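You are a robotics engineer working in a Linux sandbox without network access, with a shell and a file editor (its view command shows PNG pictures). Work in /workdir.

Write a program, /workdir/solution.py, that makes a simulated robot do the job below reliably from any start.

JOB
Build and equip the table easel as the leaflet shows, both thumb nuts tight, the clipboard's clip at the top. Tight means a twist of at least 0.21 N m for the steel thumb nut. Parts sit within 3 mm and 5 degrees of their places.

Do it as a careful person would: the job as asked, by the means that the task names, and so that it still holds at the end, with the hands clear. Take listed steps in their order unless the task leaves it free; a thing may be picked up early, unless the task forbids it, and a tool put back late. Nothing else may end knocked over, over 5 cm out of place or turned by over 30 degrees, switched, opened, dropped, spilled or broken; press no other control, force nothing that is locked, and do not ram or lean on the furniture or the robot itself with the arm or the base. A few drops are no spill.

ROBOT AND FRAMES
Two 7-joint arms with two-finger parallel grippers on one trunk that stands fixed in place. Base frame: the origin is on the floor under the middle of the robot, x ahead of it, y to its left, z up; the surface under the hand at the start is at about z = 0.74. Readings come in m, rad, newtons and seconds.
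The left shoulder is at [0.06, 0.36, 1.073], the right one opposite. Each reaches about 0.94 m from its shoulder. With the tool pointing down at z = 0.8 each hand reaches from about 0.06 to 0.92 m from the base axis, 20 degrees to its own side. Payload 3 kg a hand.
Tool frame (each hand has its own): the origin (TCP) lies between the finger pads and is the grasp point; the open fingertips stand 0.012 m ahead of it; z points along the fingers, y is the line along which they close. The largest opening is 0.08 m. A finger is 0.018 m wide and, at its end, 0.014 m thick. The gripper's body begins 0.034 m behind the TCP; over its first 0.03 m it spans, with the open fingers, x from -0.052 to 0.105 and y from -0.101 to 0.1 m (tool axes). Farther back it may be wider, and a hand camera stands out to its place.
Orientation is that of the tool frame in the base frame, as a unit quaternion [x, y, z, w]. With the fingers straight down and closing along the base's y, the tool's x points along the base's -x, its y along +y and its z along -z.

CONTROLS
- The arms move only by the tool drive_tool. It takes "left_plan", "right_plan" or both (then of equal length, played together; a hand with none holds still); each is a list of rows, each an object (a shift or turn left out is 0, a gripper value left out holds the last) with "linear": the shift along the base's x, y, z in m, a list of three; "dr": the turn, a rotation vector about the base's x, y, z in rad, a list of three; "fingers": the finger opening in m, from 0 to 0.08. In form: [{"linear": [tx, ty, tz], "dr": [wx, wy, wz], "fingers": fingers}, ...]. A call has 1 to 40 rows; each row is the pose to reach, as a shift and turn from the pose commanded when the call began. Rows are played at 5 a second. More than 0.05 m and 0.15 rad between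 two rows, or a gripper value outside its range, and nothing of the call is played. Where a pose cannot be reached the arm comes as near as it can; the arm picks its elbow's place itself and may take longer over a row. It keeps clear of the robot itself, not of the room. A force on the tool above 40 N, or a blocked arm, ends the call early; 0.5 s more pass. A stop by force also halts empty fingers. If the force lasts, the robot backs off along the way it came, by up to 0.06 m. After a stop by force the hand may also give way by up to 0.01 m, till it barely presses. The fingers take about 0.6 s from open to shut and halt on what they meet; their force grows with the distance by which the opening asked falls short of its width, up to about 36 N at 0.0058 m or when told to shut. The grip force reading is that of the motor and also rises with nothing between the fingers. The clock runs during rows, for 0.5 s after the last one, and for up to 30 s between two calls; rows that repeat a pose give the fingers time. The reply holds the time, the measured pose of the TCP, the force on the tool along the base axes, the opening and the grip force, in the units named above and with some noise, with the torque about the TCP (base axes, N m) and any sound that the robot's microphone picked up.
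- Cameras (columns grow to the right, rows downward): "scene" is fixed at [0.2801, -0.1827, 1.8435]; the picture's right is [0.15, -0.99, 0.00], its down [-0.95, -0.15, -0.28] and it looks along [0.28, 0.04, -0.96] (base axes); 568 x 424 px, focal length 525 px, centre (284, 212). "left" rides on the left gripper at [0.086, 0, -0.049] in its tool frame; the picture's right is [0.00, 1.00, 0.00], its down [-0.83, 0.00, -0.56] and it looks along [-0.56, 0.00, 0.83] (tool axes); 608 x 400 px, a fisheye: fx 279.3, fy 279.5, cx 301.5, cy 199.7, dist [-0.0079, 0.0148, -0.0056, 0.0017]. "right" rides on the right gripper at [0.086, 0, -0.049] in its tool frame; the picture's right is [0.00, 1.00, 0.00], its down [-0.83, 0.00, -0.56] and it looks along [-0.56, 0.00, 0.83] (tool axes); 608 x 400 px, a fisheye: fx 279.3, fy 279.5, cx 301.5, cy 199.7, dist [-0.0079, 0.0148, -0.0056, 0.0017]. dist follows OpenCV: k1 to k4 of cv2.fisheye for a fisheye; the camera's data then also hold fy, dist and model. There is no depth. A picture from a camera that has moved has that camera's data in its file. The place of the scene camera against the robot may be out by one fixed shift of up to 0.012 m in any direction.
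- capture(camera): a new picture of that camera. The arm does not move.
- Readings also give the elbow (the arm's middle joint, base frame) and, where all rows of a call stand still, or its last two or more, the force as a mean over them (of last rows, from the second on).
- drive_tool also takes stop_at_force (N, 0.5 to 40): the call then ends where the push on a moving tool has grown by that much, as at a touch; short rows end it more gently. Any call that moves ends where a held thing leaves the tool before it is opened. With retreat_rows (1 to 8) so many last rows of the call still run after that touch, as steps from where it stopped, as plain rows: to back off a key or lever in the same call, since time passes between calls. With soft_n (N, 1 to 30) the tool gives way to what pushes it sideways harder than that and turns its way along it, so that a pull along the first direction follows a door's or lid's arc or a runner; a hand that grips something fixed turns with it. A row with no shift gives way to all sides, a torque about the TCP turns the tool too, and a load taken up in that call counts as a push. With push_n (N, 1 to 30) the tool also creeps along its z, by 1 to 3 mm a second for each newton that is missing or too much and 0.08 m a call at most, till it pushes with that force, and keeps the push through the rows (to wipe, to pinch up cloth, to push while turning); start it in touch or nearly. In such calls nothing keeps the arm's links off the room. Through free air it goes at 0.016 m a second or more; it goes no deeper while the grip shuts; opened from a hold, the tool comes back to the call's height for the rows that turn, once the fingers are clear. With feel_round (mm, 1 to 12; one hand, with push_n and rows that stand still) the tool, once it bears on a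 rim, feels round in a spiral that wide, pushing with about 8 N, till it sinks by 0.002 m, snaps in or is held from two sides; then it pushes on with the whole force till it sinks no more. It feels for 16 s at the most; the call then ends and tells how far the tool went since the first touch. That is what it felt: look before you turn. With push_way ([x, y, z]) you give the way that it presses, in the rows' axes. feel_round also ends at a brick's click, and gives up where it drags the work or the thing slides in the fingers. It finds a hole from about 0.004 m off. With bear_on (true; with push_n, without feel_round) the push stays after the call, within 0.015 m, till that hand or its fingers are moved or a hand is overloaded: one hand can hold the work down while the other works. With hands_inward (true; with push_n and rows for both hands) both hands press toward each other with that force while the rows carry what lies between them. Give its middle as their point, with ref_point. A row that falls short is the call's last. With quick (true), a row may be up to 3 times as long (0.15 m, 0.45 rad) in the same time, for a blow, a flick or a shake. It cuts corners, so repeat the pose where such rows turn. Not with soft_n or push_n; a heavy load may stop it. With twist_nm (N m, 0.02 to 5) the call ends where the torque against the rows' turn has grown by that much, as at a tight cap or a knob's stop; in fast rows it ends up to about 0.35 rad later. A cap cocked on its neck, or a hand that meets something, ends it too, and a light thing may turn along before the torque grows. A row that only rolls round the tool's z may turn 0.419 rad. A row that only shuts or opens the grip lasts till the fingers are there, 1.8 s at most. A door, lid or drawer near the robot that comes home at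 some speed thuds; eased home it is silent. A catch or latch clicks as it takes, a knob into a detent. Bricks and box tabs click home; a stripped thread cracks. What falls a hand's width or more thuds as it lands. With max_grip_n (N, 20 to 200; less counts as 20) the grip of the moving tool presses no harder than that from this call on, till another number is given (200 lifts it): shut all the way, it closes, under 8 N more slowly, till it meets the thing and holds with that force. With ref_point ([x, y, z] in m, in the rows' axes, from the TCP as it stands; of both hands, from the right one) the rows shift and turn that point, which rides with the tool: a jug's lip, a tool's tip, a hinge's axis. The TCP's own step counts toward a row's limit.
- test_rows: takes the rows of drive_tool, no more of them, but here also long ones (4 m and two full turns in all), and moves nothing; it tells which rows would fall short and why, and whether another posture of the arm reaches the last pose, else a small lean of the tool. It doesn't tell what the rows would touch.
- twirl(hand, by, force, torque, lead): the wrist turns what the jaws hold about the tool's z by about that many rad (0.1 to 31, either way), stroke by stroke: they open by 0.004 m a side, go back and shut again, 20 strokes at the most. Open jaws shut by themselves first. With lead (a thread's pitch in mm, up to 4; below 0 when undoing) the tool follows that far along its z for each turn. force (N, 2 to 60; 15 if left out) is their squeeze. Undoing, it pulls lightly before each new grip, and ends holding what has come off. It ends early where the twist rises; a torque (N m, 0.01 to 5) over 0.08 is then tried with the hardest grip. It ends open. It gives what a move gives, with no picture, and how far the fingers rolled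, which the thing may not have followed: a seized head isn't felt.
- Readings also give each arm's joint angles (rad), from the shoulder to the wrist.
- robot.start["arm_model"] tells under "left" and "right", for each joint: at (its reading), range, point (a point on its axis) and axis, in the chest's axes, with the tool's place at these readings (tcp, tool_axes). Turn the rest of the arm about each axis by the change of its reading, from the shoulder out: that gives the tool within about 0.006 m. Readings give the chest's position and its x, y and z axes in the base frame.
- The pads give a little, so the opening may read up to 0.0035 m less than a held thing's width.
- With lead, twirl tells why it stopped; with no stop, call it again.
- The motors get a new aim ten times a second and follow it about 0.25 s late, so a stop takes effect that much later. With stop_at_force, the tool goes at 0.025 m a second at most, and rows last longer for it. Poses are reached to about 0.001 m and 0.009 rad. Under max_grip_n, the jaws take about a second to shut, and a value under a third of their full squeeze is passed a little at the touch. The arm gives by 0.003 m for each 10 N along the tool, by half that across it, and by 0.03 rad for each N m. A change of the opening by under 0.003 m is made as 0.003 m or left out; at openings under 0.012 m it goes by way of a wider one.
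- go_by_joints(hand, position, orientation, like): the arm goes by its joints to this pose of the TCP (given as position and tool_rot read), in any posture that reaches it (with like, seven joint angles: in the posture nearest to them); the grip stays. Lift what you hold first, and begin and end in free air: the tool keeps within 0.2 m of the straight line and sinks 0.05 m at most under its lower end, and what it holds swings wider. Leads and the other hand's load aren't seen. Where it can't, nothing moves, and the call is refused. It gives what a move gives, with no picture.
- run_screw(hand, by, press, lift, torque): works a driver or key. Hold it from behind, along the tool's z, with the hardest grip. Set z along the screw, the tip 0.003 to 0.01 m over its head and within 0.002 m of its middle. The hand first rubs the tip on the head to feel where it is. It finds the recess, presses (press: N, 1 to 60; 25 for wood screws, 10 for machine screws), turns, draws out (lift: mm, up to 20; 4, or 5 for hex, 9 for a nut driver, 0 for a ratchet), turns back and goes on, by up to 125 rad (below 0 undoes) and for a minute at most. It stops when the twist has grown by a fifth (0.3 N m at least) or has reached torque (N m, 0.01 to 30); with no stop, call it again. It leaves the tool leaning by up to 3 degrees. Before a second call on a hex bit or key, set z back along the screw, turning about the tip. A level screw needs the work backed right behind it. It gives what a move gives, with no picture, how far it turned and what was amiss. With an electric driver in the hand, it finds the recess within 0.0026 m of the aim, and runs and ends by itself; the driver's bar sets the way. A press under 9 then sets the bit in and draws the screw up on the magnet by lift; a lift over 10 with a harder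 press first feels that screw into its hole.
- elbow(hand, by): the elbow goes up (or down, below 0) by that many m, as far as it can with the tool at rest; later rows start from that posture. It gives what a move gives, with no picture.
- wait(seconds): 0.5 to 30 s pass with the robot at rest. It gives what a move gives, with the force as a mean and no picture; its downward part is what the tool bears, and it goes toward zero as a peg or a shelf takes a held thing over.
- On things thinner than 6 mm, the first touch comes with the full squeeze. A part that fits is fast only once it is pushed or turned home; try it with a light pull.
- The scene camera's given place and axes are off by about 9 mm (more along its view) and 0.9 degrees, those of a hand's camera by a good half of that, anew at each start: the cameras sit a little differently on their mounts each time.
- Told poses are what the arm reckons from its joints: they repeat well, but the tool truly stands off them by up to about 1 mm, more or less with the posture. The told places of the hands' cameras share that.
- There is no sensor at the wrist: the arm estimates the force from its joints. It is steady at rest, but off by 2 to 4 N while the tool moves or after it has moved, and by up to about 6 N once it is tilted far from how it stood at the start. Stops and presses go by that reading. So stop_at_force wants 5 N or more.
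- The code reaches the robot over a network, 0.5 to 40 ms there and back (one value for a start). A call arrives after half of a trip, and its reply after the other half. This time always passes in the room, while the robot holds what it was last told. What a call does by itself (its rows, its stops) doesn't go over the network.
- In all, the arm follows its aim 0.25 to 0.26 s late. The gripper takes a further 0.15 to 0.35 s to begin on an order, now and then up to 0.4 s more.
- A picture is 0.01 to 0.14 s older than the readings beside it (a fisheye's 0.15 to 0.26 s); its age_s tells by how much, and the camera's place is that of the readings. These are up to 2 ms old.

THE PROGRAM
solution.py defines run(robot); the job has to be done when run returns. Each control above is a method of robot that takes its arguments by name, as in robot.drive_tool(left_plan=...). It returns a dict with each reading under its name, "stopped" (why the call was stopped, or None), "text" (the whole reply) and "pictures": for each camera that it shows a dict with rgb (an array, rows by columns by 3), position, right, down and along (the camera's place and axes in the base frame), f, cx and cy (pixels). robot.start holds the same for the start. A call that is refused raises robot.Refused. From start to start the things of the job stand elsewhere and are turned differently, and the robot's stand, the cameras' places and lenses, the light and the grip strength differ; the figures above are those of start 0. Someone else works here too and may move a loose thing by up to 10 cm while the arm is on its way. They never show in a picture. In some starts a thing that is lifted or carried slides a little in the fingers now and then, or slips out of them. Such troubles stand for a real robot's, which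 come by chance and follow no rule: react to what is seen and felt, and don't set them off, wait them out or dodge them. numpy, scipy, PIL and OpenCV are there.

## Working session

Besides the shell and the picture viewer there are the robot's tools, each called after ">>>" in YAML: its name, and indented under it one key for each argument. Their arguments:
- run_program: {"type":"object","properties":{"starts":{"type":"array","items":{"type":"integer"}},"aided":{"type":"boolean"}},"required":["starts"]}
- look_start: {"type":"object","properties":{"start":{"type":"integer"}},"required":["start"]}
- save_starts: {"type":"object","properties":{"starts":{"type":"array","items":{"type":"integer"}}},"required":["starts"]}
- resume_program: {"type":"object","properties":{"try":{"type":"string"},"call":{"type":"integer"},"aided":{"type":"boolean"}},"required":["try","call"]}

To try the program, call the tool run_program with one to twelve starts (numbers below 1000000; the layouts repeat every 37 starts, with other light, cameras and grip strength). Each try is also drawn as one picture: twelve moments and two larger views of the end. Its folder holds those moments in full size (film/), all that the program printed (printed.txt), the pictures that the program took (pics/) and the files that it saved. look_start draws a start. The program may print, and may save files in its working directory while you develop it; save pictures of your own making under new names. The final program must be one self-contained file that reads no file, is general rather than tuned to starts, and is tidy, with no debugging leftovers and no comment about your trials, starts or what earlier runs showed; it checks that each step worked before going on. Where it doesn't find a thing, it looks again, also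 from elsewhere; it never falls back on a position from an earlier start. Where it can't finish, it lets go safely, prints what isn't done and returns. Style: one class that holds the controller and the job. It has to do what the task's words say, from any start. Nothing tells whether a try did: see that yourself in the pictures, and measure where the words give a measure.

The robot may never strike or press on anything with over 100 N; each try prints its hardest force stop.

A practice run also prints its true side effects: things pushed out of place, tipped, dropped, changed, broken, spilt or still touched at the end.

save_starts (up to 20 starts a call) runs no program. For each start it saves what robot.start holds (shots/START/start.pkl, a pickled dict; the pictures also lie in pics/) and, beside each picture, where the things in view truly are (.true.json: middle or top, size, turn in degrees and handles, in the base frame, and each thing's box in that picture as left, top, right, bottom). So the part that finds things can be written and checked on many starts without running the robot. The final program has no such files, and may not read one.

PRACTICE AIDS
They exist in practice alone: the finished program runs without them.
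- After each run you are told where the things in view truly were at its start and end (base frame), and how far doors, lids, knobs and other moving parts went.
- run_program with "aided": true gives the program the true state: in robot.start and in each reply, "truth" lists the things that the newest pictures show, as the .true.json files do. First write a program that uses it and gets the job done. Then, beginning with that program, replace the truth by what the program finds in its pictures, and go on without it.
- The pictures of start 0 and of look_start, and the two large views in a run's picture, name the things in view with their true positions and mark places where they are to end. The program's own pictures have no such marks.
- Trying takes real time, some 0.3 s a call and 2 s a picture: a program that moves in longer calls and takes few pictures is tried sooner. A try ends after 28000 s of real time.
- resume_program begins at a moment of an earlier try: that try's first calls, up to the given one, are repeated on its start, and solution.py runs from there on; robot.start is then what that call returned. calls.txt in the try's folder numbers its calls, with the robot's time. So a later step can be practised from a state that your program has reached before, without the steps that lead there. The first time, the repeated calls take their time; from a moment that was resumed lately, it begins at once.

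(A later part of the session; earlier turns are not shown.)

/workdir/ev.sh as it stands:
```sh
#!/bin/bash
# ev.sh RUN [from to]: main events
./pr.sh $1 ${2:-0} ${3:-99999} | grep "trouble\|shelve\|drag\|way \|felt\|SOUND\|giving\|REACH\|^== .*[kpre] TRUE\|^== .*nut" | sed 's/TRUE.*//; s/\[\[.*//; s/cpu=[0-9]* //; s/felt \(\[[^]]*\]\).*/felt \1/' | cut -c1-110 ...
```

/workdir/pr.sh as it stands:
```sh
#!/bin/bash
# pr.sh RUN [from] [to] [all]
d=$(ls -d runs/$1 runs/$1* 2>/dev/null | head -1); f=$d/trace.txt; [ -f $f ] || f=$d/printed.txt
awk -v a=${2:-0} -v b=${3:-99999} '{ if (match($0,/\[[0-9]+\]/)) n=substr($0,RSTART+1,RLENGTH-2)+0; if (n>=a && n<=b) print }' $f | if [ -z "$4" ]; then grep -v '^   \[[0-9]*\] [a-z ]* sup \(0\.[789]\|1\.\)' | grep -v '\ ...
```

>>> run_program:
  starts: [90,94,88,58,62,41,50,52]
  aided: true

```text
start 90: the program ran to its end; ended at 1650 s after 763 calls; force stops 0; side effects: none; picture: runs/028_start90/film.png
truly, at the start (base frame, m): black clamp bar middle [0.645, 0.2, 0.765], turned -90.0 degrees; lipped easel ledge middle [0.83, 0.2, 0.773], turned -90.0 degrees; easel cheek middle [0.64, -0.435, 0.802], turned 180.0 degrees; easel slat middle [0.705, 0.2, 0.764], turned -90.0 degrees; red stop peg middle [0.628, -0.299, 0.763], turned 135.0 degrees; nylon washer middle [0.555, 0.03, 0.751], turned -90.0 degrees; blue water cup middle [0.566, 0.349, 0.769], turned -52.0 degrees; easel cheek middle [0.57, -0.435, 0.802], turned 180.0 degrees; easel slat middle [0.766, 0.2, 0.764], turned -90.0 degrees; red stop peg middle [0.584, -0.247, 0.756], turned -91.0 degrees; nylon washer middle [0.555, -0.025, 0.751], turned -90.0 degrees; yellow water cup middle [0.565, 0.202, 0.772], turned -90.0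 degrees; green low-tack tape middle [0.572, 0.1, 0.758], turned -43.0 degrees; sketch clipboard middle [0.77, -0.435, 0.771], turned -90.0 degrees; steel thumb nut middle [0.539, -0.085, 0.757], turned 159.0 degrees; steel thumb nut middle [0.504, -0.132, 0.751], turned -18.0 degrees
truly, at the end (base frame, m): black clamp bar middle [0.828, -0.076, 0.787], turned -90.0 degrees; lipped easel ledge middle [0.635, -0.077, 0.809], turned -90.0 degrees; easel cheek middle [0.736, -0.007, 0.802], turned -90.0 degrees; easel slat middle [0.698, -0.077, 0.823], turned -90.0 degrees; red stop peg middle [0.757, -0.183, 0.855], turned 164.0 degrees; blue water cup middle [0.647, -0.242, 0.776], turned -67.0 degrees; easel cheek middle [0.735, -0.147, 0.801], turned -90.0 degrees; easel slat middle [0.761, -0.076, 0.845], turned -90.0 degrees; red stop peg middle [0.757, 0.03, 0.855], turned -16.0 degrees; nylon washer middle [0.828, -0.112, 0.795], turned -90.0 degrees; yellow water cup middle [0.723, -0.24, 0.776], turned -30.0 degrees; green low-tack tape middle [0.805, -0.24, 0.774], turned -42.0 degrees; sketch clipboard middle [0.692, -0.077, 0.839], turned -90.0 degrees; steel thumb nut middle [0.828, -0.042, 0.806], turned 9.0 degrees; steel thumb nut middle [0.828, -0.112, 0.806], turned -28.0 degrees; yellow painting smock middle [0.939, 0.482, 0.772], its own corners (two of the hem, then the upper outer ends) [[0.934, 0.561, 0.741], [0.944, 0.489, 0.741], [0.841, 0.433, 0.741], [1.016, 0.537, 0.741]], the middle of its top edge [0.917, 0.399, 0.745], 20% lying open
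The easel is built and equipped.

start 94: the program ran to its end; ended at 1513 s after 740 calls; force stops 0; side effects: none; picture: runs/028_start94/film.png
truly, at the start (base frame, m): black clamp bar middle [0.595, 0.15, 0.765], turned -90.0 degrees; lipped easel ledge middle [0.78, 0.15, 0.773], turned -90.0 degrees; easel cheek middle [0.59, -0.485, 0.802], turned -180.0 degrees; easel slat middle [0.655, 0.15, 0.764], turned -90.0 degrees; red stop peg middle [0.519, -0.31, 0.768], turned -52.0 degrees; nylon washer middle [0.741, 0.141, 0.751], turned 12.0 degrees; blue water cup middle [0.542, 0.245, 0.772], turned -9.0 degrees; easel cheek middle [0.52, -0.485, 0.802], turned -180.0 degrees; easel slat middle [0.716, 0.15, 0.764], turned -90.0 degrees; red stop peg middle [0.691, -0.359, 0.763], turned 167.0 degrees; nylon washer middle [0.481, -0.014, 0.751], turned -89.0 degrees; yellow water cup middle [0.529, 0.137, 0.772], turned 179.0 degrees; green low-tack tape middle [0.515, 0.06, 0.758], turned -90.0 degrees; sketch clipboard middle [0.72, -0.485, 0.771], turned -90.0 degrees; steel thumb nut middle [0.505, -0.135, 0.757], turned -90.0 degrees; steel thumb nut middle [0.482, -0.206, 0.757], turned 160.0 degrees
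truly, at the end (base frame, m): black clamp bar middle [0.778, -0.127, 0.787], turned -89.0 degrees; lipped easel ledge middle [0.585, -0.129, 0.809], turned -90.0 degrees; easel cheek middle [0.685, -0.059, 0.802], turned -90.0 degrees; easel slat middle [0.648, -0.129, 0.823], turned -90.0 degrees; red stop peg middle [0.707, -0.235, 0.855], turned -24.0 degrees; nylon washer middle [0.779, -0.164, 0.795], turned 38.0 degrees; blue water cup middle [0.597, -0.293, 0.776], turned 65.0 degrees; easel cheek middle [0.686, -0.198, 0.801], turned -90.0 degrees; easel slat middle [0.71, -0.128, 0.845], turned -90.0 degrees; red stop peg middle [0.705, -0.021, 0.855], turned -147.0 degrees; nylon washer middle [0.778, -0.093, 0.795], turned 0.0 degrees; yellow water cup middle [0.673, -0.293, 0.776], turned 179.0 degrees; green low-tack tape middle [0.755, -0.293, 0.774], turned -90.0 degrees; sketch clipboard middle [0.641, -0.128, 0.838], turned -90.0 degrees; steel thumb nut middle [0.778, -0.093, 0.806], turned -11.0 degrees; steel thumb nut middle [0.778, -0.163, 0.806], turned -156.0 degrees
The easel is built and equipped.

start 88: the program ran to its end; ended at 1310 s after 607 calls; force stops 0; side effects: none; picture: runs/028_start88/film.png
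truly, at the start (base frame, m): black clamp bar middle [0.745, 0.15, 0.765], turned -90.0 degrees; lipped easel ledge middle [0.93, 0.15, 0.773], turned -90.0 degrees; easel cheek middle [0.74, -0.485, 0.802], turned -180.0 degrees; easel slat middle [0.805, 0.15, 0.764], turned -90.0 degrees; red stop peg middle [0.673, -0.282, 0.763], turned -62.0 degrees; nylon washer middle [0.72, 0.232, 0.751], turned -27.0 degrees; blue water cup middle [0.624, 0.251, 0.772], turned 171.0 degrees; easel cheek middle [0.67, -0.485, 0.802], turned -180.0 degrees; easel slat middle [0.866, 0.15, 0.764], turned -90.0 degrees; red stop peg middle [0.644, -0.391, 0.763], turned -4.0 degrees; nylon washer middle [0.655, -0.075, 0.751], turned -90.0 degrees; yellow water cup middle [0.665, 0.152, 0.772], turned -90.0 degrees; green low-tack tape middle [0.674, 0.07, 0.758], turned 131.0 degrees; sketch clipboard middle [0.87, -0.485, 0.771], turned -90.0 degrees; steel thumb nut middle [0.655, -0.135, 0.757], turned -90.0 degrees; steel thumb nut middle [0.622, -0.215, 0.757], turned -133.0 degrees
truly, at the end (base frame, m): black clamp bar middle [0.928, -0.126, 0.787], turned -89.0 degrees; lipped easel ledge middle [0.93, 0.15, 0.773], turned -90.0 degrees; easel cheek middle [0.836, -0.196, 0.801], turned -90.0 degrees; easel slat middle [0.798, -0.126, 0.823], turned -89.0 degrees; red stop peg middle [0.673, -0.282, 0.763], turned -62.0 degrees; blue water cup middle [0.624, 0.251, 0.772], turned 171.0 degrees; easel cheek middle [0.834, -0.056, 0.802], turned -90.0 degrees; easel slat middle [0.86, -0.126, 0.845], turned 91.0 degrees; red stop peg middle [0.644, -0.391, 0.763], turned -4.0 degrees; yellow water cup middle [0.665, 0.152, 0.772], turned -90.0 degrees; green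 low-tack tape middle [0.645, 0.077, 0.758], turned 131.0 degrees; sketch clipboard middle [0.87, -0.485, 0.771], turned -90.0 degrees; steel thumb nut middle [0.928, -0.09, 0.806], turned -176.0 degrees; steel thumb nut middle [0.929, -0.16, 0.806], turned 102.0 degrees
giving up: a step failed too often
not done: ledge, left peg, right peg, clipboard, tape, yellow cup, blue cup

start 58: the program ran to its end; ended at 680 s after 349 calls; force stops 0; side effects: easel peg1 on the floor; picture: runs/028_start58/film.png
truly, at the start (base frame, m): black clamp bar middle [0.745, 0.3, 0.765], turned -90.0 degrees; lipped easel ledge middle [0.93, 0.3, 0.773], turned -90.0 degrees; easel cheek middle [0.74, -0.335, 0.802], turned -180.0 degrees; easel slat middle [0.805, 0.3, 0.764], turned -90.0 degrees; red stop peg middle [0.676, -0.16, 0.763], turned 125.0 degrees; nylon washer middle [0.64, 0.113, 0.751], turned -31.0 degrees; blue water cup middle [0.628, 0.412, 0.772], turned 131.0 degrees; easel cheek middle [0.67, -0.335, 0.802], turned -180.0 degrees; easel slat middle [0.866, 0.3, 0.764], turned -90.0 degrees; red stop peg middle [0.773, -0.242, 0.763], turned 11.0 degrees; nylon washer middle [0.655, 0.075, 0.751], turned -90.0 degrees; yellow water cup middle [0.65, 0.311, 0.772], turned 102.0 degrees; green low-tack tape middle [0.651, 0.201, 0.758], turned -111.0 degrees; sketch clipboard middle [0.87, -0.335, 0.771], turned -90.0 degrees; steel thumb nut middle [0.655, 0.015, 0.757], turned -90.0 degrees; steel thumb nut middle [0.616, -0.117, 0.757], turned -154.0 degrees
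truly, at the end (base frame, m): black clamp bar middle [0.745, 0.298, 0.765], turned -90.0 degrees; lipped easel ledge middle [0.93, 0.299, 0.773], turned -90.0 degrees; easel cheek middle [0.794, -0.045, 0.802], turned -60.0 degrees; easel slat middle [0.805, 0.299, 0.764], turned -90.0 degrees; red stop peg middle [0.677, -0.402, 0.779], turned -82.0 degrees; nylon washer middle [0.678, 0.259, 0.751], turned -62.0 degrees; blue water cup middle [0.628, 0.41, 0.772], turned 131.0 degrees; easel cheek middle [0.726, 0.077, 0.802], turned -60.0 degrees; easel slat middle [0.866, 0.299, 0.764], turned -90.0 degrees; red stop peg middle [0.323, 0.116, 0.007], turned -111.0 degrees; nylon washer middle [0.652, 0.011, 0.767], turned -62.0 degrees; yellow water cup middle [0.65, 0.309, 0.772], turned 102.0 degrees; green low-tack tape middle [0.647, 0.215, 0.758], turned -126.0 degrees; sketch clipboard middle [0.872, -0.336, 0.771], turned -90.0 degrees; steel thumb nut middle [0.63, 0.058, 0.773], turned -56.0 degrees; steel thumb nut middle [0.618, -0.119, 0.757], turned -154.0 degrees
giving up: a step failed too often
not done: clamp bar, left washer, right washer, left nut, right nut, middle slat, top slat, ledge, left peg, right peg, clipboard, tape, yellow cup, blue cup

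start 62: the program ran to its end; ended at 1236 s after 576 calls; force stops 0; side effects: none; picture: runs/028_start62/film.png
truly, at the start (base frame, m): black clamp bar middle [0.745, 0.15, 0.765], turned -90.0 degrees; lipped easel ledge middle [0.93, 0.15, 0.773], turned -90.0 degrees; easel cheek middle [0.74, -0.485, 0.802], turned 180.0 degrees; easel slat middle [0.805, 0.15, 0.764], turned -90.0 degrees; red stop peg middle [0.817, -0.367, 0.763], turned -114.0 degrees; nylon washer middle [0.767, 0.069, 0.751], turned -178.0 degrees; blue water cup middle [0.628, 0.276, 0.772], turned 75.0 degrees; easel cheek middle [0.67, -0.485, 0.802], turned 180.0 degrees; easel slat middle [0.866, 0.15, 0.764], turned -90.0 degrees; red stop peg middle [0.636, -0.372, 0.763], turned 24.0 degrees; nylon washer middle [0.672, -0.044, 0.751], turned 53.0 degrees; yellow water cup middle [0.662, 0.178, 0.772], turned -104.0 degrees; green low-tack tape middle [0.665, 0.06, 0.758], turned -90.0 degrees; sketch clipboard middle [0.87, -0.485, 0.771], turned -90.0 degrees; steel thumb nut middle [0.655, -0.135, 0.757], turned -90.0 degrees; steel thumb nut middle [0.607, -0.18, 0.752], turned 105.0 degrees
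truly, at the end (base frame, m): black clamp bar middle [0.928, -0.127, 0.787], turned -90.0 degrees; lipped easel ledge middle [0.93, 0.15, 0.773], turned -90.0 degrees; easel cheek middle [0.835, -0.057, 0.802], turned -90.0 degrees; easel slat middle [0.798, -0.128, 0.823], turned -90.0 degrees; red stop peg middle [0.817, -0.367, 0.763], turned -114.0 degrees; blue water cup middle [0.628, 0.276, 0.772], turned 74.0 degrees; easel cheek middle [0.835, -0.197, 0.801], turned -90.0 degrees; easel slat middle [0.86, -0.128, 0.845], turned 90.0 degrees; red stop peg middle [0.636, -0.372, 0.763], turned 24.0 degrees; yellow water cup middle [0.662, 0.178, 0.772], turned -105.0 degrees; green low-tack tape middle [0.647, 0.077, 0.758], turned -84.0 degrees; sketch clipboard middle [0.87, -0.485, 0.771], turned -90.0 degrees; steel thumb nut middle [0.928, -0.162, 0.806], turned -4.0 degrees; steel thumb nut middle [0.928, -0.092, 0.806], turned 48.0 degrees
giving up: a step failed too often
not done: ledge, left peg, right peg, clipboard, tape, yellow cup, blue cup

start 41: the program ran to its end; ended at 1364 s after 643 calls; force stops 0; side effects: none; picture: runs/028_start41/film.png
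truly, at the start (base frame, m): black clamp bar middle [0.495, 0.2, 0.765], turned -90.0 degrees; lipped easel ledge middle [0.68, 0.2, 0.773], turned -90.0 degrees; easel cheek middle [0.49, -0.435, 0.802], turned -180.0 degrees; easel slat middle [0.555, 0.2, 0.764], turned -90.0 degrees; red stop peg middle [0.373, -0.33, 0.763], turned 159.0 degrees; nylon washer middle [0.435, 0.018, 0.751], turned -177.0 degrees; blue water cup middle [0.488, 0.344, 0.77], turned -144.0 degrees; easel cheek middle [0.42, -0.435, 0.802], turned -180.0 degrees; easel slat middle [0.616, 0.2, 0.764], turned -90.0 degrees; red stop peg middle [0.452, -0.322, 0.763], turned -125.0 degrees; nylon washer middle [0.388, 0.046, 0.751], turned 139.0 degrees; yellow water cup middle [0.415, 0.202, 0.772], turned -90.0 degrees; green low-tack tape middle [0.417, 0.132, 0.758], turned -93.0 degrees; sketch clipboard middle [0.62, -0.435, 0.771], turned -90.0 degrees; steel thumb nut middle [0.405, -0.085, 0.757], turned -90.0 degrees; steel thumb nut middle [0.42, -0.137, 0.757], turned -114.0 degrees
truly, at the end (base frame, m): black clamp bar middle [0.677, -0.077, 0.787], turned -90.0 degrees; lipped easel ledge middle [0.485, -0.076, 0.809], turned -90.0 degrees; easel cheek middle [0.585, -0.007, 0.802], turned -91.0 degrees; easel slat middle [0.61, -0.077, 0.845], turned -90.0 degrees; red stop peg middle [0.606, -0.184, 0.855], turned 158.0 degrees; nylon washer middle [0.677, -0.112, 0.795], turned -177.0 degrees; blue water cup middle [0.496, -0.241, 0.776], turned 157.0 degrees; easel cheek middle [0.585, -0.147, 0.801], turned -90.0 degrees; easel slat middle [0.548, -0.077, 0.823], turned -90.0 degrees; red stop peg middle [0.606, 0.03, 0.855], turned -123.0 degrees; nylon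 washer middle [0.678, -0.042, 0.795], turned 63.0 degrees; yellow water cup middle [0.573, -0.241, 0.776], turned 164.0 degrees; green low-tack tape middle [0.654, -0.242, 0.774], turned -94.0 degrees; sketch clipboard middle [0.541, -0.077, 0.838], turned -90.0 degrees; steel thumb nut middle [0.678, -0.113, 0.806], turned -64.0 degrees; steel thumb nut middle [0.678, -0.043, 0.806], turned -142.0 degrees
The easel is built and equipped.

start 50: the program ran to its end; ended at 1543 s after 650 calls; force stops 0; side effects: none; picture: runs/028_start50/film.png
truly, at the start (base frame, m): black clamp bar middle [0.595, 0.2, 0.765], turned -90.0 degrees; lipped easel ledge middle [0.78, 0.2, 0.773], turned -90.0 degrees; easel cheek middle [0.59, -0.435, 0.802], turned -180.0 degrees; easel slat middle [0.655, 0.2, 0.764], turned -90.0 degrees; red stop peg middle [0.524, -0.274, 0.763], turned -16.0 degrees; nylon washer middle [0.505, 0.03, 0.751], turned -90.0 degrees; blue water cup middle [0.481, 0.349, 0.769], turned -59.0 degrees; easel cheek middle [0.52, -0.435, 0.802], turned -180.0 degrees; easel slat middle [0.716, 0.2, 0.764], turned -90.0 degrees; red stop peg middle [0.48, -0.359, 0.763], turned 80.0 degrees; nylon washer middle [0.587, 0.09, 0.751], turned -69.0 degrees; yellow water cup middle [0.491, 0.204, 0.772], turned 167.0 degrees; green low-tack tape middle [0.515, 0.11, 0.758], turned -90.0 degrees; sketch clipboard middle [0.72, -0.435, 0.771], turned -90.0 degrees; steel thumb nut middle [0.487, -0.07, 0.757], turned -152.0 degrees; steel thumb nut middle [0.455, -0.206, 0.75], turned -47.0 degrees
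truly, at the end (base frame, m): black clamp bar middle [0.779, -0.077, 0.787], turned -90.0 degrees; lipped easel ledge middle [0.586, -0.075, 0.809], turned -91.0 degrees; easel cheek middle [0.687, -0.006, 0.802], turned -91.0 degrees; easel slat middle [0.701, -0.077, 0.842], turned -82.0 degrees; red stop peg middle [0.56, 0.095, 0.763], turned -127.0 degrees; nylon washer middle [0.779, -0.112, 0.795], turned -64.0 degrees; blue water cup middle [0.597, -0.24, 0.776], turned 16.0 degrees; easel cheek middle [0.686, -0.146, 0.801], turned -91.0 degrees; easel slat middle [0.649, -0.076, 0.823], turned -91.0 degrees; red stop peg middle [0.712, -0.183, 0.857], turned 92.0 degrees; yellow water cup middle [0.673, -0.24, 0.776], turned -178.0 degrees; green low-tack tape middle [0.755, -0.24, 0.774], turned -90.0 degrees; sketch clipboard middle [0.642, -0.079, 0.838], turned -91.0 degrees; steel thumb nut middle [0.779, -0.042, 0.806], turned 33.0 degrees; steel thumb nut middle [0.778, -0.112, 0.806], turned -29.0 degrees; yellow painting smock middle [0.889, 0.482, 0.772], its own corners (two of the hem, then the upper outer ends) [[0.884, 0.561, 0.741], [0.894, 0.489, 0.741], [0.791, 0.433, 0.741], [0.966, 0.537, 0.741]], the middle of its top edge [0.867, 0.399, 0.745], 20% lying open
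giving up: a step failed too often
not done: top slat, left peg, right peg

start 52: the program ran to its end; ended at 2228 s after 1049 calls; force stops 0; side effects: none; picture: runs/028_start52/film.png
truly, at the start (base frame, m): black clamp bar middle [0.645, 0.1, 0.765], turned -90.0 degrees; lipped easel ledge middle [0.83, 0.1, 0.773], turned -90.0 degrees; easel cheek middle [0.64, -0.535, 0.802], turned -180.0 degrees; easel slat middle [0.705, 0.1, 0.764], turned -90.0 degrees; red stop peg middle [0.551, -0.402, 0.763], turned 19.0 degrees; nylon washer middle [0.551, -0.084, 0.751], turned 75.0 degrees; blue water cup middle [0.538, 0.204, 0.772], turned -114.0 degrees; easel cheek middle [0.57, -0.535, 0.802], turned -180.0 degrees; easel slat middle [0.766, 0.1, 0.764], turned -90.0 degrees; red stop peg middle [0.617, -0.403, 0.763], turned 128.0 degrees; nylon washer middle [0.618, 0.109, 0.751], turned -6.0 degrees; yellow water cup middle [0.536, 0.11, 0.772], turned -99.0 degrees; green low-tack tape middle [0.557, 0.035, 0.758], turned 5.0 degrees; sketch clipboard middle [0.77, -0.535, 0.771], turned -90.0 degrees; steel thumb nut middle [0.552, -0.201, 0.757], turned -178.0 degrees; steel thumb nut middle [0.5, -0.271, 0.753], turned -100.0 degrees
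truly, at the end (base frame, m): black clamp bar middle [0.83, -0.178, 0.787], turned -90.0 degrees; lipped easel ledge middle [0.637, -0.177, 0.809], turned -91.0 degrees; easel cheek middle [0.738, -0.108, 0.802], turned -90.0 degrees; easel slat middle [0.7, -0.178, 0.823], turned -91.0 degrees; red stop peg middle [0.757, -0.286, 0.855], turned 65.0 degrees; nylon washer middle [0.831, -0.143, 0.795], turned 164.0 degrees; blue water cup middle [0.648, -0.342, 0.776], turned -116.0 degrees; easel cheek middle [0.737, -0.248, 0.801], turned -90.0 degrees; easel slat middle [0.762, -0.178, 0.845], turned -91.0 degrees; red stop peg middle [0.76, -0.072, 0.855], turned 126.0 degrees; nylon washer middle [0.831, -0.213, 0.795], turned 24.0 degrees; yellow water cup middle [0.725, -0.342, 0.776], turned 171.0 degrees; green low-tack tape middle [0.807, -0.342, 0.774], turned -12.0 degrees; sketch clipboard middle [0.693, -0.179, 0.838], turned -91.0 degrees; steel thumb nut middle [0.83, -0.144, 0.806], turned -52.0 degrees; steel thumb nut middle [0.83, -0.214, 0.806], turned -169.0 degrees
The easel is built and equipped.
```

```bash
cd /workdir; for s in 90 94 88 58 62 41 50 52; do echo "--- $s"; ./ev.sh 028_start$s | cut -c1-1500; done
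```

```text
--- 90
trouble: not found: nut; [144] felt [-0.16 -0.26 -0.61 1.04 0.61 -0.28]; [148] t=361 left cheek ; [160] felt [-3.34 0.04 -2.07 0.22 -0.27 0.37]; [164] t=411 right cheek ; [164] shelve peg right [-199.32 -222.33 -9.33 69.3 69.27 -69.3 ] [ 6.95 -0. 16.85 119.27 -0. 134.81]; [184] shelve peg up right [-148. -425. 0. 0. 0. 0.] [ 8.53 0. 21.71 0. 66.5 0. ]; [198] way 12 [-40. -55. 0. 0. 0. 0.]; [198] shelve peg right [-199.33 -248.33 -16. 0. 0. 0. ] [ 0. 0. 25.9 7.85 10.23 -74.71]; [241] t=563 clamp bar ; [258] t=601 left washer ; [275] t=636 right washer ; [396] t=916 left nut ;trouble: the nut isn't where it was; [539] t=1233 right nut ; [539] way 12 [0. 0. 0. 0. 0. 0.]; [602] t=1352 ledge ; [701] t=1517 tape ; [721] t=1564 yellow cup ; [721] shelve blue cup left [-169.08 249.92 -16. 0. 0. 0. ] [ 0. 0. 37.43 -3.14 7.58 44.93]; [755] t=1635 blue cup ;
--- 94
 [72] shelve peg right [-127.33 -224.33 -16. 0. 0. 0. ] [ 0. 0. 25.9 -4.71 11.38 44.83]; [99] felt [ 2.43 0.64 4.85 0.61 0.22 -1.18]; [107] felt [-2.9 0.2 -0.03 0.5 0.89 -0.13]; [115] felt [-2.52 0.52 -0.6 0.66 0.1 -0.1 ]; [119] t=250 left cheek ; [136] t=285 right cheek ;trouble: the bar slipped out of the fingers; [164] t=342 clamp bar ; [180] t=374 left washer ; [180] drag washer left [0.01 0.02 0. ] [ 4.16 1.72 17.3 0. 0. 0. ];trouble: the washer isn't where it was; [191] shelve washer left [-87.07 175.93 -16. 0. 0. 0. ] [ 0. 0. 13.2 0. 0. 0. ];trouble: the washer slipped out of the fingers; [222] t=464 right washer ; [378] t=799 left nut ; [523] t=1122 right nut ; [523] way 2 [0. 0. 0. 0. 0. 0.]; [591] t=1236 ledge ; [678] t=1387 tape ; [678] way 2 [0. 0. 0. 0. 0. 0.]; [713] t=1442 yellow cup ; [732] t=1498 blue cup ;
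--- 88
trouble: the cheek isn't where it was; [81] t=181 left cheek ; [95] felt [-2.61 4.81 -1.28 -0.11 -0.19 -1.05]; [99] t=234 right cheek ; [99] way 25 [-120. -10. 0. 0. 0. 60.]; [99] shelve washer right [-75.59 1.17 0.92 -0.01 -0.15 -0.93] [ 0. 0. 13.2 0. 0. 150. ]; [113] shelve tape right [-179.17 203.83 -16. 0. 0. 0. ] [ 0. 0. 15.3 0. 0. 45. ]; [127] shelve nut right [ -98.61 -103.79 0.87 -0.01 -0.15 -0.93] [ 0. 0. 18.8 0. 0. 105. ]; [141] shelve nut right [-97.44 -31.8 0.87 -0.01 -0.15 -0.93] [ 0. 0. 18.8 0. 0. 105. ];trouble: the nut isn't where it was; [150] way 25 [-120. -10. 0. 0. 0. 60.]; [150] shelve nut right [-97.44 -31.8 0.87 -0.01 -0.15 -0.93] [ 0. 0. 18.8 0. 0. 30. ]; [212] t=422 clamp bar ;trouble: the washer isn't where it was; [238] t=471 left washer ; [257] t=515 right washer ;trouble: the nut isn't where it was; [375] t=788 left nut ; [483] t=1047 right nut ; [483] way 26 [0. 0. 0. 0. 0. 0.]; [530] way 2 [0. 0. 0. 0. 0. 0.]; [546] drag slat left [-0.03 -0. 0. ] [ 0. 42. 24.48 -1.88 -17.93 -11.9 ];trouble: the slat isn't where it was; [562] shelve slat left [-192. 33. -16. 0. 0. 0.] [ 0. 20. 14.9 -9.42 9.42 89.64];trouble: the ledge is out of reach wherever the plate stands;giving up: a step failed too often;
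--- 58
 [44] way 18 [-85. -25. 0. 0. 0. 40.]; [44] shelve washer left [-183.07 115.93 -16. 0. 0. 0. ] [ 0. 0. 13.2 -0. -0. -150. ]; [58] shelve washer left [-97.07 44.93 0. 0. 0. 0. ] [ 0. 0. 13.2 -0. -0. -150. ]; [72] shelve peg right [-199.33 -104.33 -16. 0. 0. 0. ] [ 0. 0. 25.9 -3.14 11.72 29.89]; [86] SOUND [('heard', 'thud, thud, thud')];trouble: the peg isn't where it was; [94] way 18 [-85. -25. 0. 0. 0. 40.]; [94] shelve nut left [-94.39 95.61 0. 0. 0. 0. ] [ 0. 0. 18.8 -0. -0. -150. ];trouble: the plate doesn't follow the hand;trouble: the cheek isn't where it was; [154] t=320 left cheek ; [168] t=353 right cheek ; [168] shelve peg right [-125.24 -454.44 -9.33 35.14 84.93 -35.14] [ 6.95 -0. 16.85 119.27 -0. 134.81]; [188] shelve peg up right [-148. -425. 0. 0. 0. 0.] [ 8.53 0. 21.71 0. 66.5 0. ]; [203] way 30 [-100. -10. 0. 0. 0. 75.]; [203] shelve washer left [-147.07 235.93 -16. 0. 0. 0. ] [ 0. 0. 14.8 -1.57 11.93 14.95];trouble: the plate doesn't follow the hand; [230] way 28 [-100. -10. 0. 0. 0. 75.]; [230] shelve tape left [-179.17 191.83 -16. 0. 0. 0. ] [ 0. 0. 15.3 -0. -0. -120. ];trouble: the plate doesn't follow the hand; [258] way 23 [-110. -5. 0. 0. 0. 67.5];trouble: the plate doesn't follow the hand; [269] way 22 [-110. -5. 0. 0. 0. 67.5];trouble: the plate doesn't follow the hand; [280] way 21 [-110. -5. 0. 0. 0. 67.5];trouble: the plate doesn't follow the hand; [291] way 21 [-110. -5. 0. 0. 0. 67.5];trouble: the plate doesn't follow the hand; [302] way 20 [-110
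--- 62
== [62] t=138 left cheek ; [76] t=171 right cheek ; [76] way 25 [-120. -10. 0. 0. 0. 60.]; [76] shelve washer right [-86.12 20.74 0.3 -0.05 -0. -0. ] [ 0. 0. 13.2 0. 0. 135. ]; [90] shelve tape right [-179.17 203.83 -16. 0. 0. -0. ] [ 0. 0. 15.3 0. 0. 0. ]; [104] shelve washer right [-86.12 -27.26 0.34 -0.05 -0. -0. ] [ 0. 0. 15.8 -34.36 4.52 161.66]; [118] shelve nut right [ -95.44 -108.58 0.41 -0.05 -0. -0. ] [ 0. 0. 18.8 0. 0. 180. ]; [132] shelve nut right [-132.39 -229.39 -16. 0. 0. -0. ] [ 0. 0. 21.74 -4.71 35.79 14.5 ]; [190] t=380 clamp bar ; [208] t=417 left washer ; [224] t=458 right washer ; [336] t=719 left nut ;trouble: the nut isn't where it was; [360] felt [-0.03 -2.23 0.39 0.1 0.11 -0.11]; [479] t=1024 right nut ; [479] way 25 [0. 0. 0. 0. 0. 0.]; [522] drag slat left [-0.03 0. 0. ] [ 0. 42. 24.48 -1.88 -17.93 -11.9 ]; [529] shelve slat left [-192. 33. -16. 0. 0. -0.] [ 0. 20. 14.9 -9.42 9.42 89.64];trouble: the ledge is out of reach wherever the plate stands;giving up: a step failed too often;
--- 41
 [61] felt [-1.28 0.4 -0.16 0.28 0.13 -0.17]; [65] t=150 left cheek ; [84] t=186 right cheek ; [104] t=223 clamp bar ; [127] t=264 left washer ; [143] t=294 right washer ; [308] t=650 left nut ; [448] t=986 right nut ; [448] way 2 [0. 0. 0. 0. 0. 0.]; [509] t=1101 ledge ; [602] t=1258 tape ; [618] t=1303 yellow cup ; [636] t=1348 blue cup ;
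--- 50
== [74] t=175 left cheek ; [89] t=209 right cheek ; [103] t=242 clamp bar ; [118] t=280 left washer ; [137] t=316 right washer ; [250] t=585 left nut ; [366] t=856 right nut ; [423] t=958 ledge ; [489] felt [ 3.29 -6.19 0.36 -1.95 0.24 0.23]; [509] t=1128 tape ; [525] t=1167 yellow cup ; [525] shelve blue cup left [-157.08 285.92 -16. 0. 0. -0. ] [ 0. 0. 37.43 -5.24 6.82 74.87]; [562] t=1259 blue cup ;trouble: the left peg doesn't sit in its place;trouble: the top slat isn't seen in its place; [597] shelve peg right [-115.33 171.67 -16. 0. 0. -0. ] [-0.02 -0.26 24.1 0.56 -0.1 90.09];trouble: the top slat doesn't sit in its place;trouble: the top slat is out of reach wherever the plate stands;giving up: a step failed too often;
--- 52
trouble: not found: nut; [376] felt [-4.86 -1.07 3.76 0.53 -1.52 0.09]; [384] felt [-1.15 1.21 1.44 0.35 0.18 -0.11]; [388] t=929 left cheek ; [402] felt [-1.22 0.46 0.57 0.42 0.92 0.09]; [406] t=965 right cheek ; [406] way 7 [-30. -10. 0. 0. 0. 0.];trouble: the bar slipped out of the fingers;trouble: the hand met something at the bar; [464] t=1069 clamp bar ; [486] t=1106 left washer ; [503] t=1141 right washer ; [617] t=1402 left nut ; [617] shelve nut left [-180.39 -73.39 -16. 0. 0. 0. ] [ 4.29 0. 14.62 0. 54. 0. ]; [759] t=1730 right nut ; [759] way 7 [0. 0. 0. 0. 0. 0.]; [807] shelve ledge left [ 4. 271. -6. 0. 0. 0.] [ 0. 40. 15.9 -18.82 18.82 88.56]; [839] t=1874 ledge ;trouble: the top slat isn't seen in its place; [885] shelve peg right [-67.33 171.67 -16. 0. 0. 0. ] [ 1.86 3.06 22.57 -7.89 13.56 59.68];trouble: the top slat doesn't sit in its place; [1002] t=2130 tape ; [1022] t=2174 yellow cup ; [1041] t=2214 blue cup ;
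```

```bash
cd /workdir && ls && wc -l src/* && ls runs | tail -20
```

```text
ba.py
base.py
build.py
cam.py
corr0.pkl
corr1.pkl
dev.py
devfoot.py
dr.sh
dry.py
e1.py
e2.py
e3.py
e4.py
e5.py
e9.py
ed.py
ev.sh
fake.py
hv.py
j1.py
j2.py
j3.py
j4.py
lg.py
m_clip.py
m_fing.py
m_hold.py
m_plate.py
m_things.py
metro.py
metro2.py
nuts.py
o4.txt
orth.py
pics
pr.sh
rows.py
runs
shots
solution.py
src
src_bak1
src_bak2
src_bak3
src_bak4
src_bak5
st.py
start0
stats.py
sv.py
t.py
t10.py
t11.py
t12.py
t13.py
t14.py
t15.py
t2.py
t3.py
t4.py
t5.py
t6.py
t7.py
t8.py
t9.py
tab.py
tab2.py
tr.py
v
vt.py
x1.py
x2.py
x3.py
x_survey.py
zv.py
   219 src/a_geom.py
   120 src/b_parts.py
   244 src/c_vision.py
   110 src/c_vision2.py
   128 src/d_arm.py
    87 src/d_grips.py
    45 src/d_stances.py
   335 src/e_control.py
   393 src/f_handle.py
   309 src/g_arrange.py
   130 src/h_job.py
  2120 total
026_start0
026_start14
026_start16
026_start20
026_start6
026_start9
027_start38
027_start40
027_start43
027_start51
027_start53
027_start57
028_start41
028_start50
028_start52
028_start58
028_start62
028_start88
028_start90
028_start94
```

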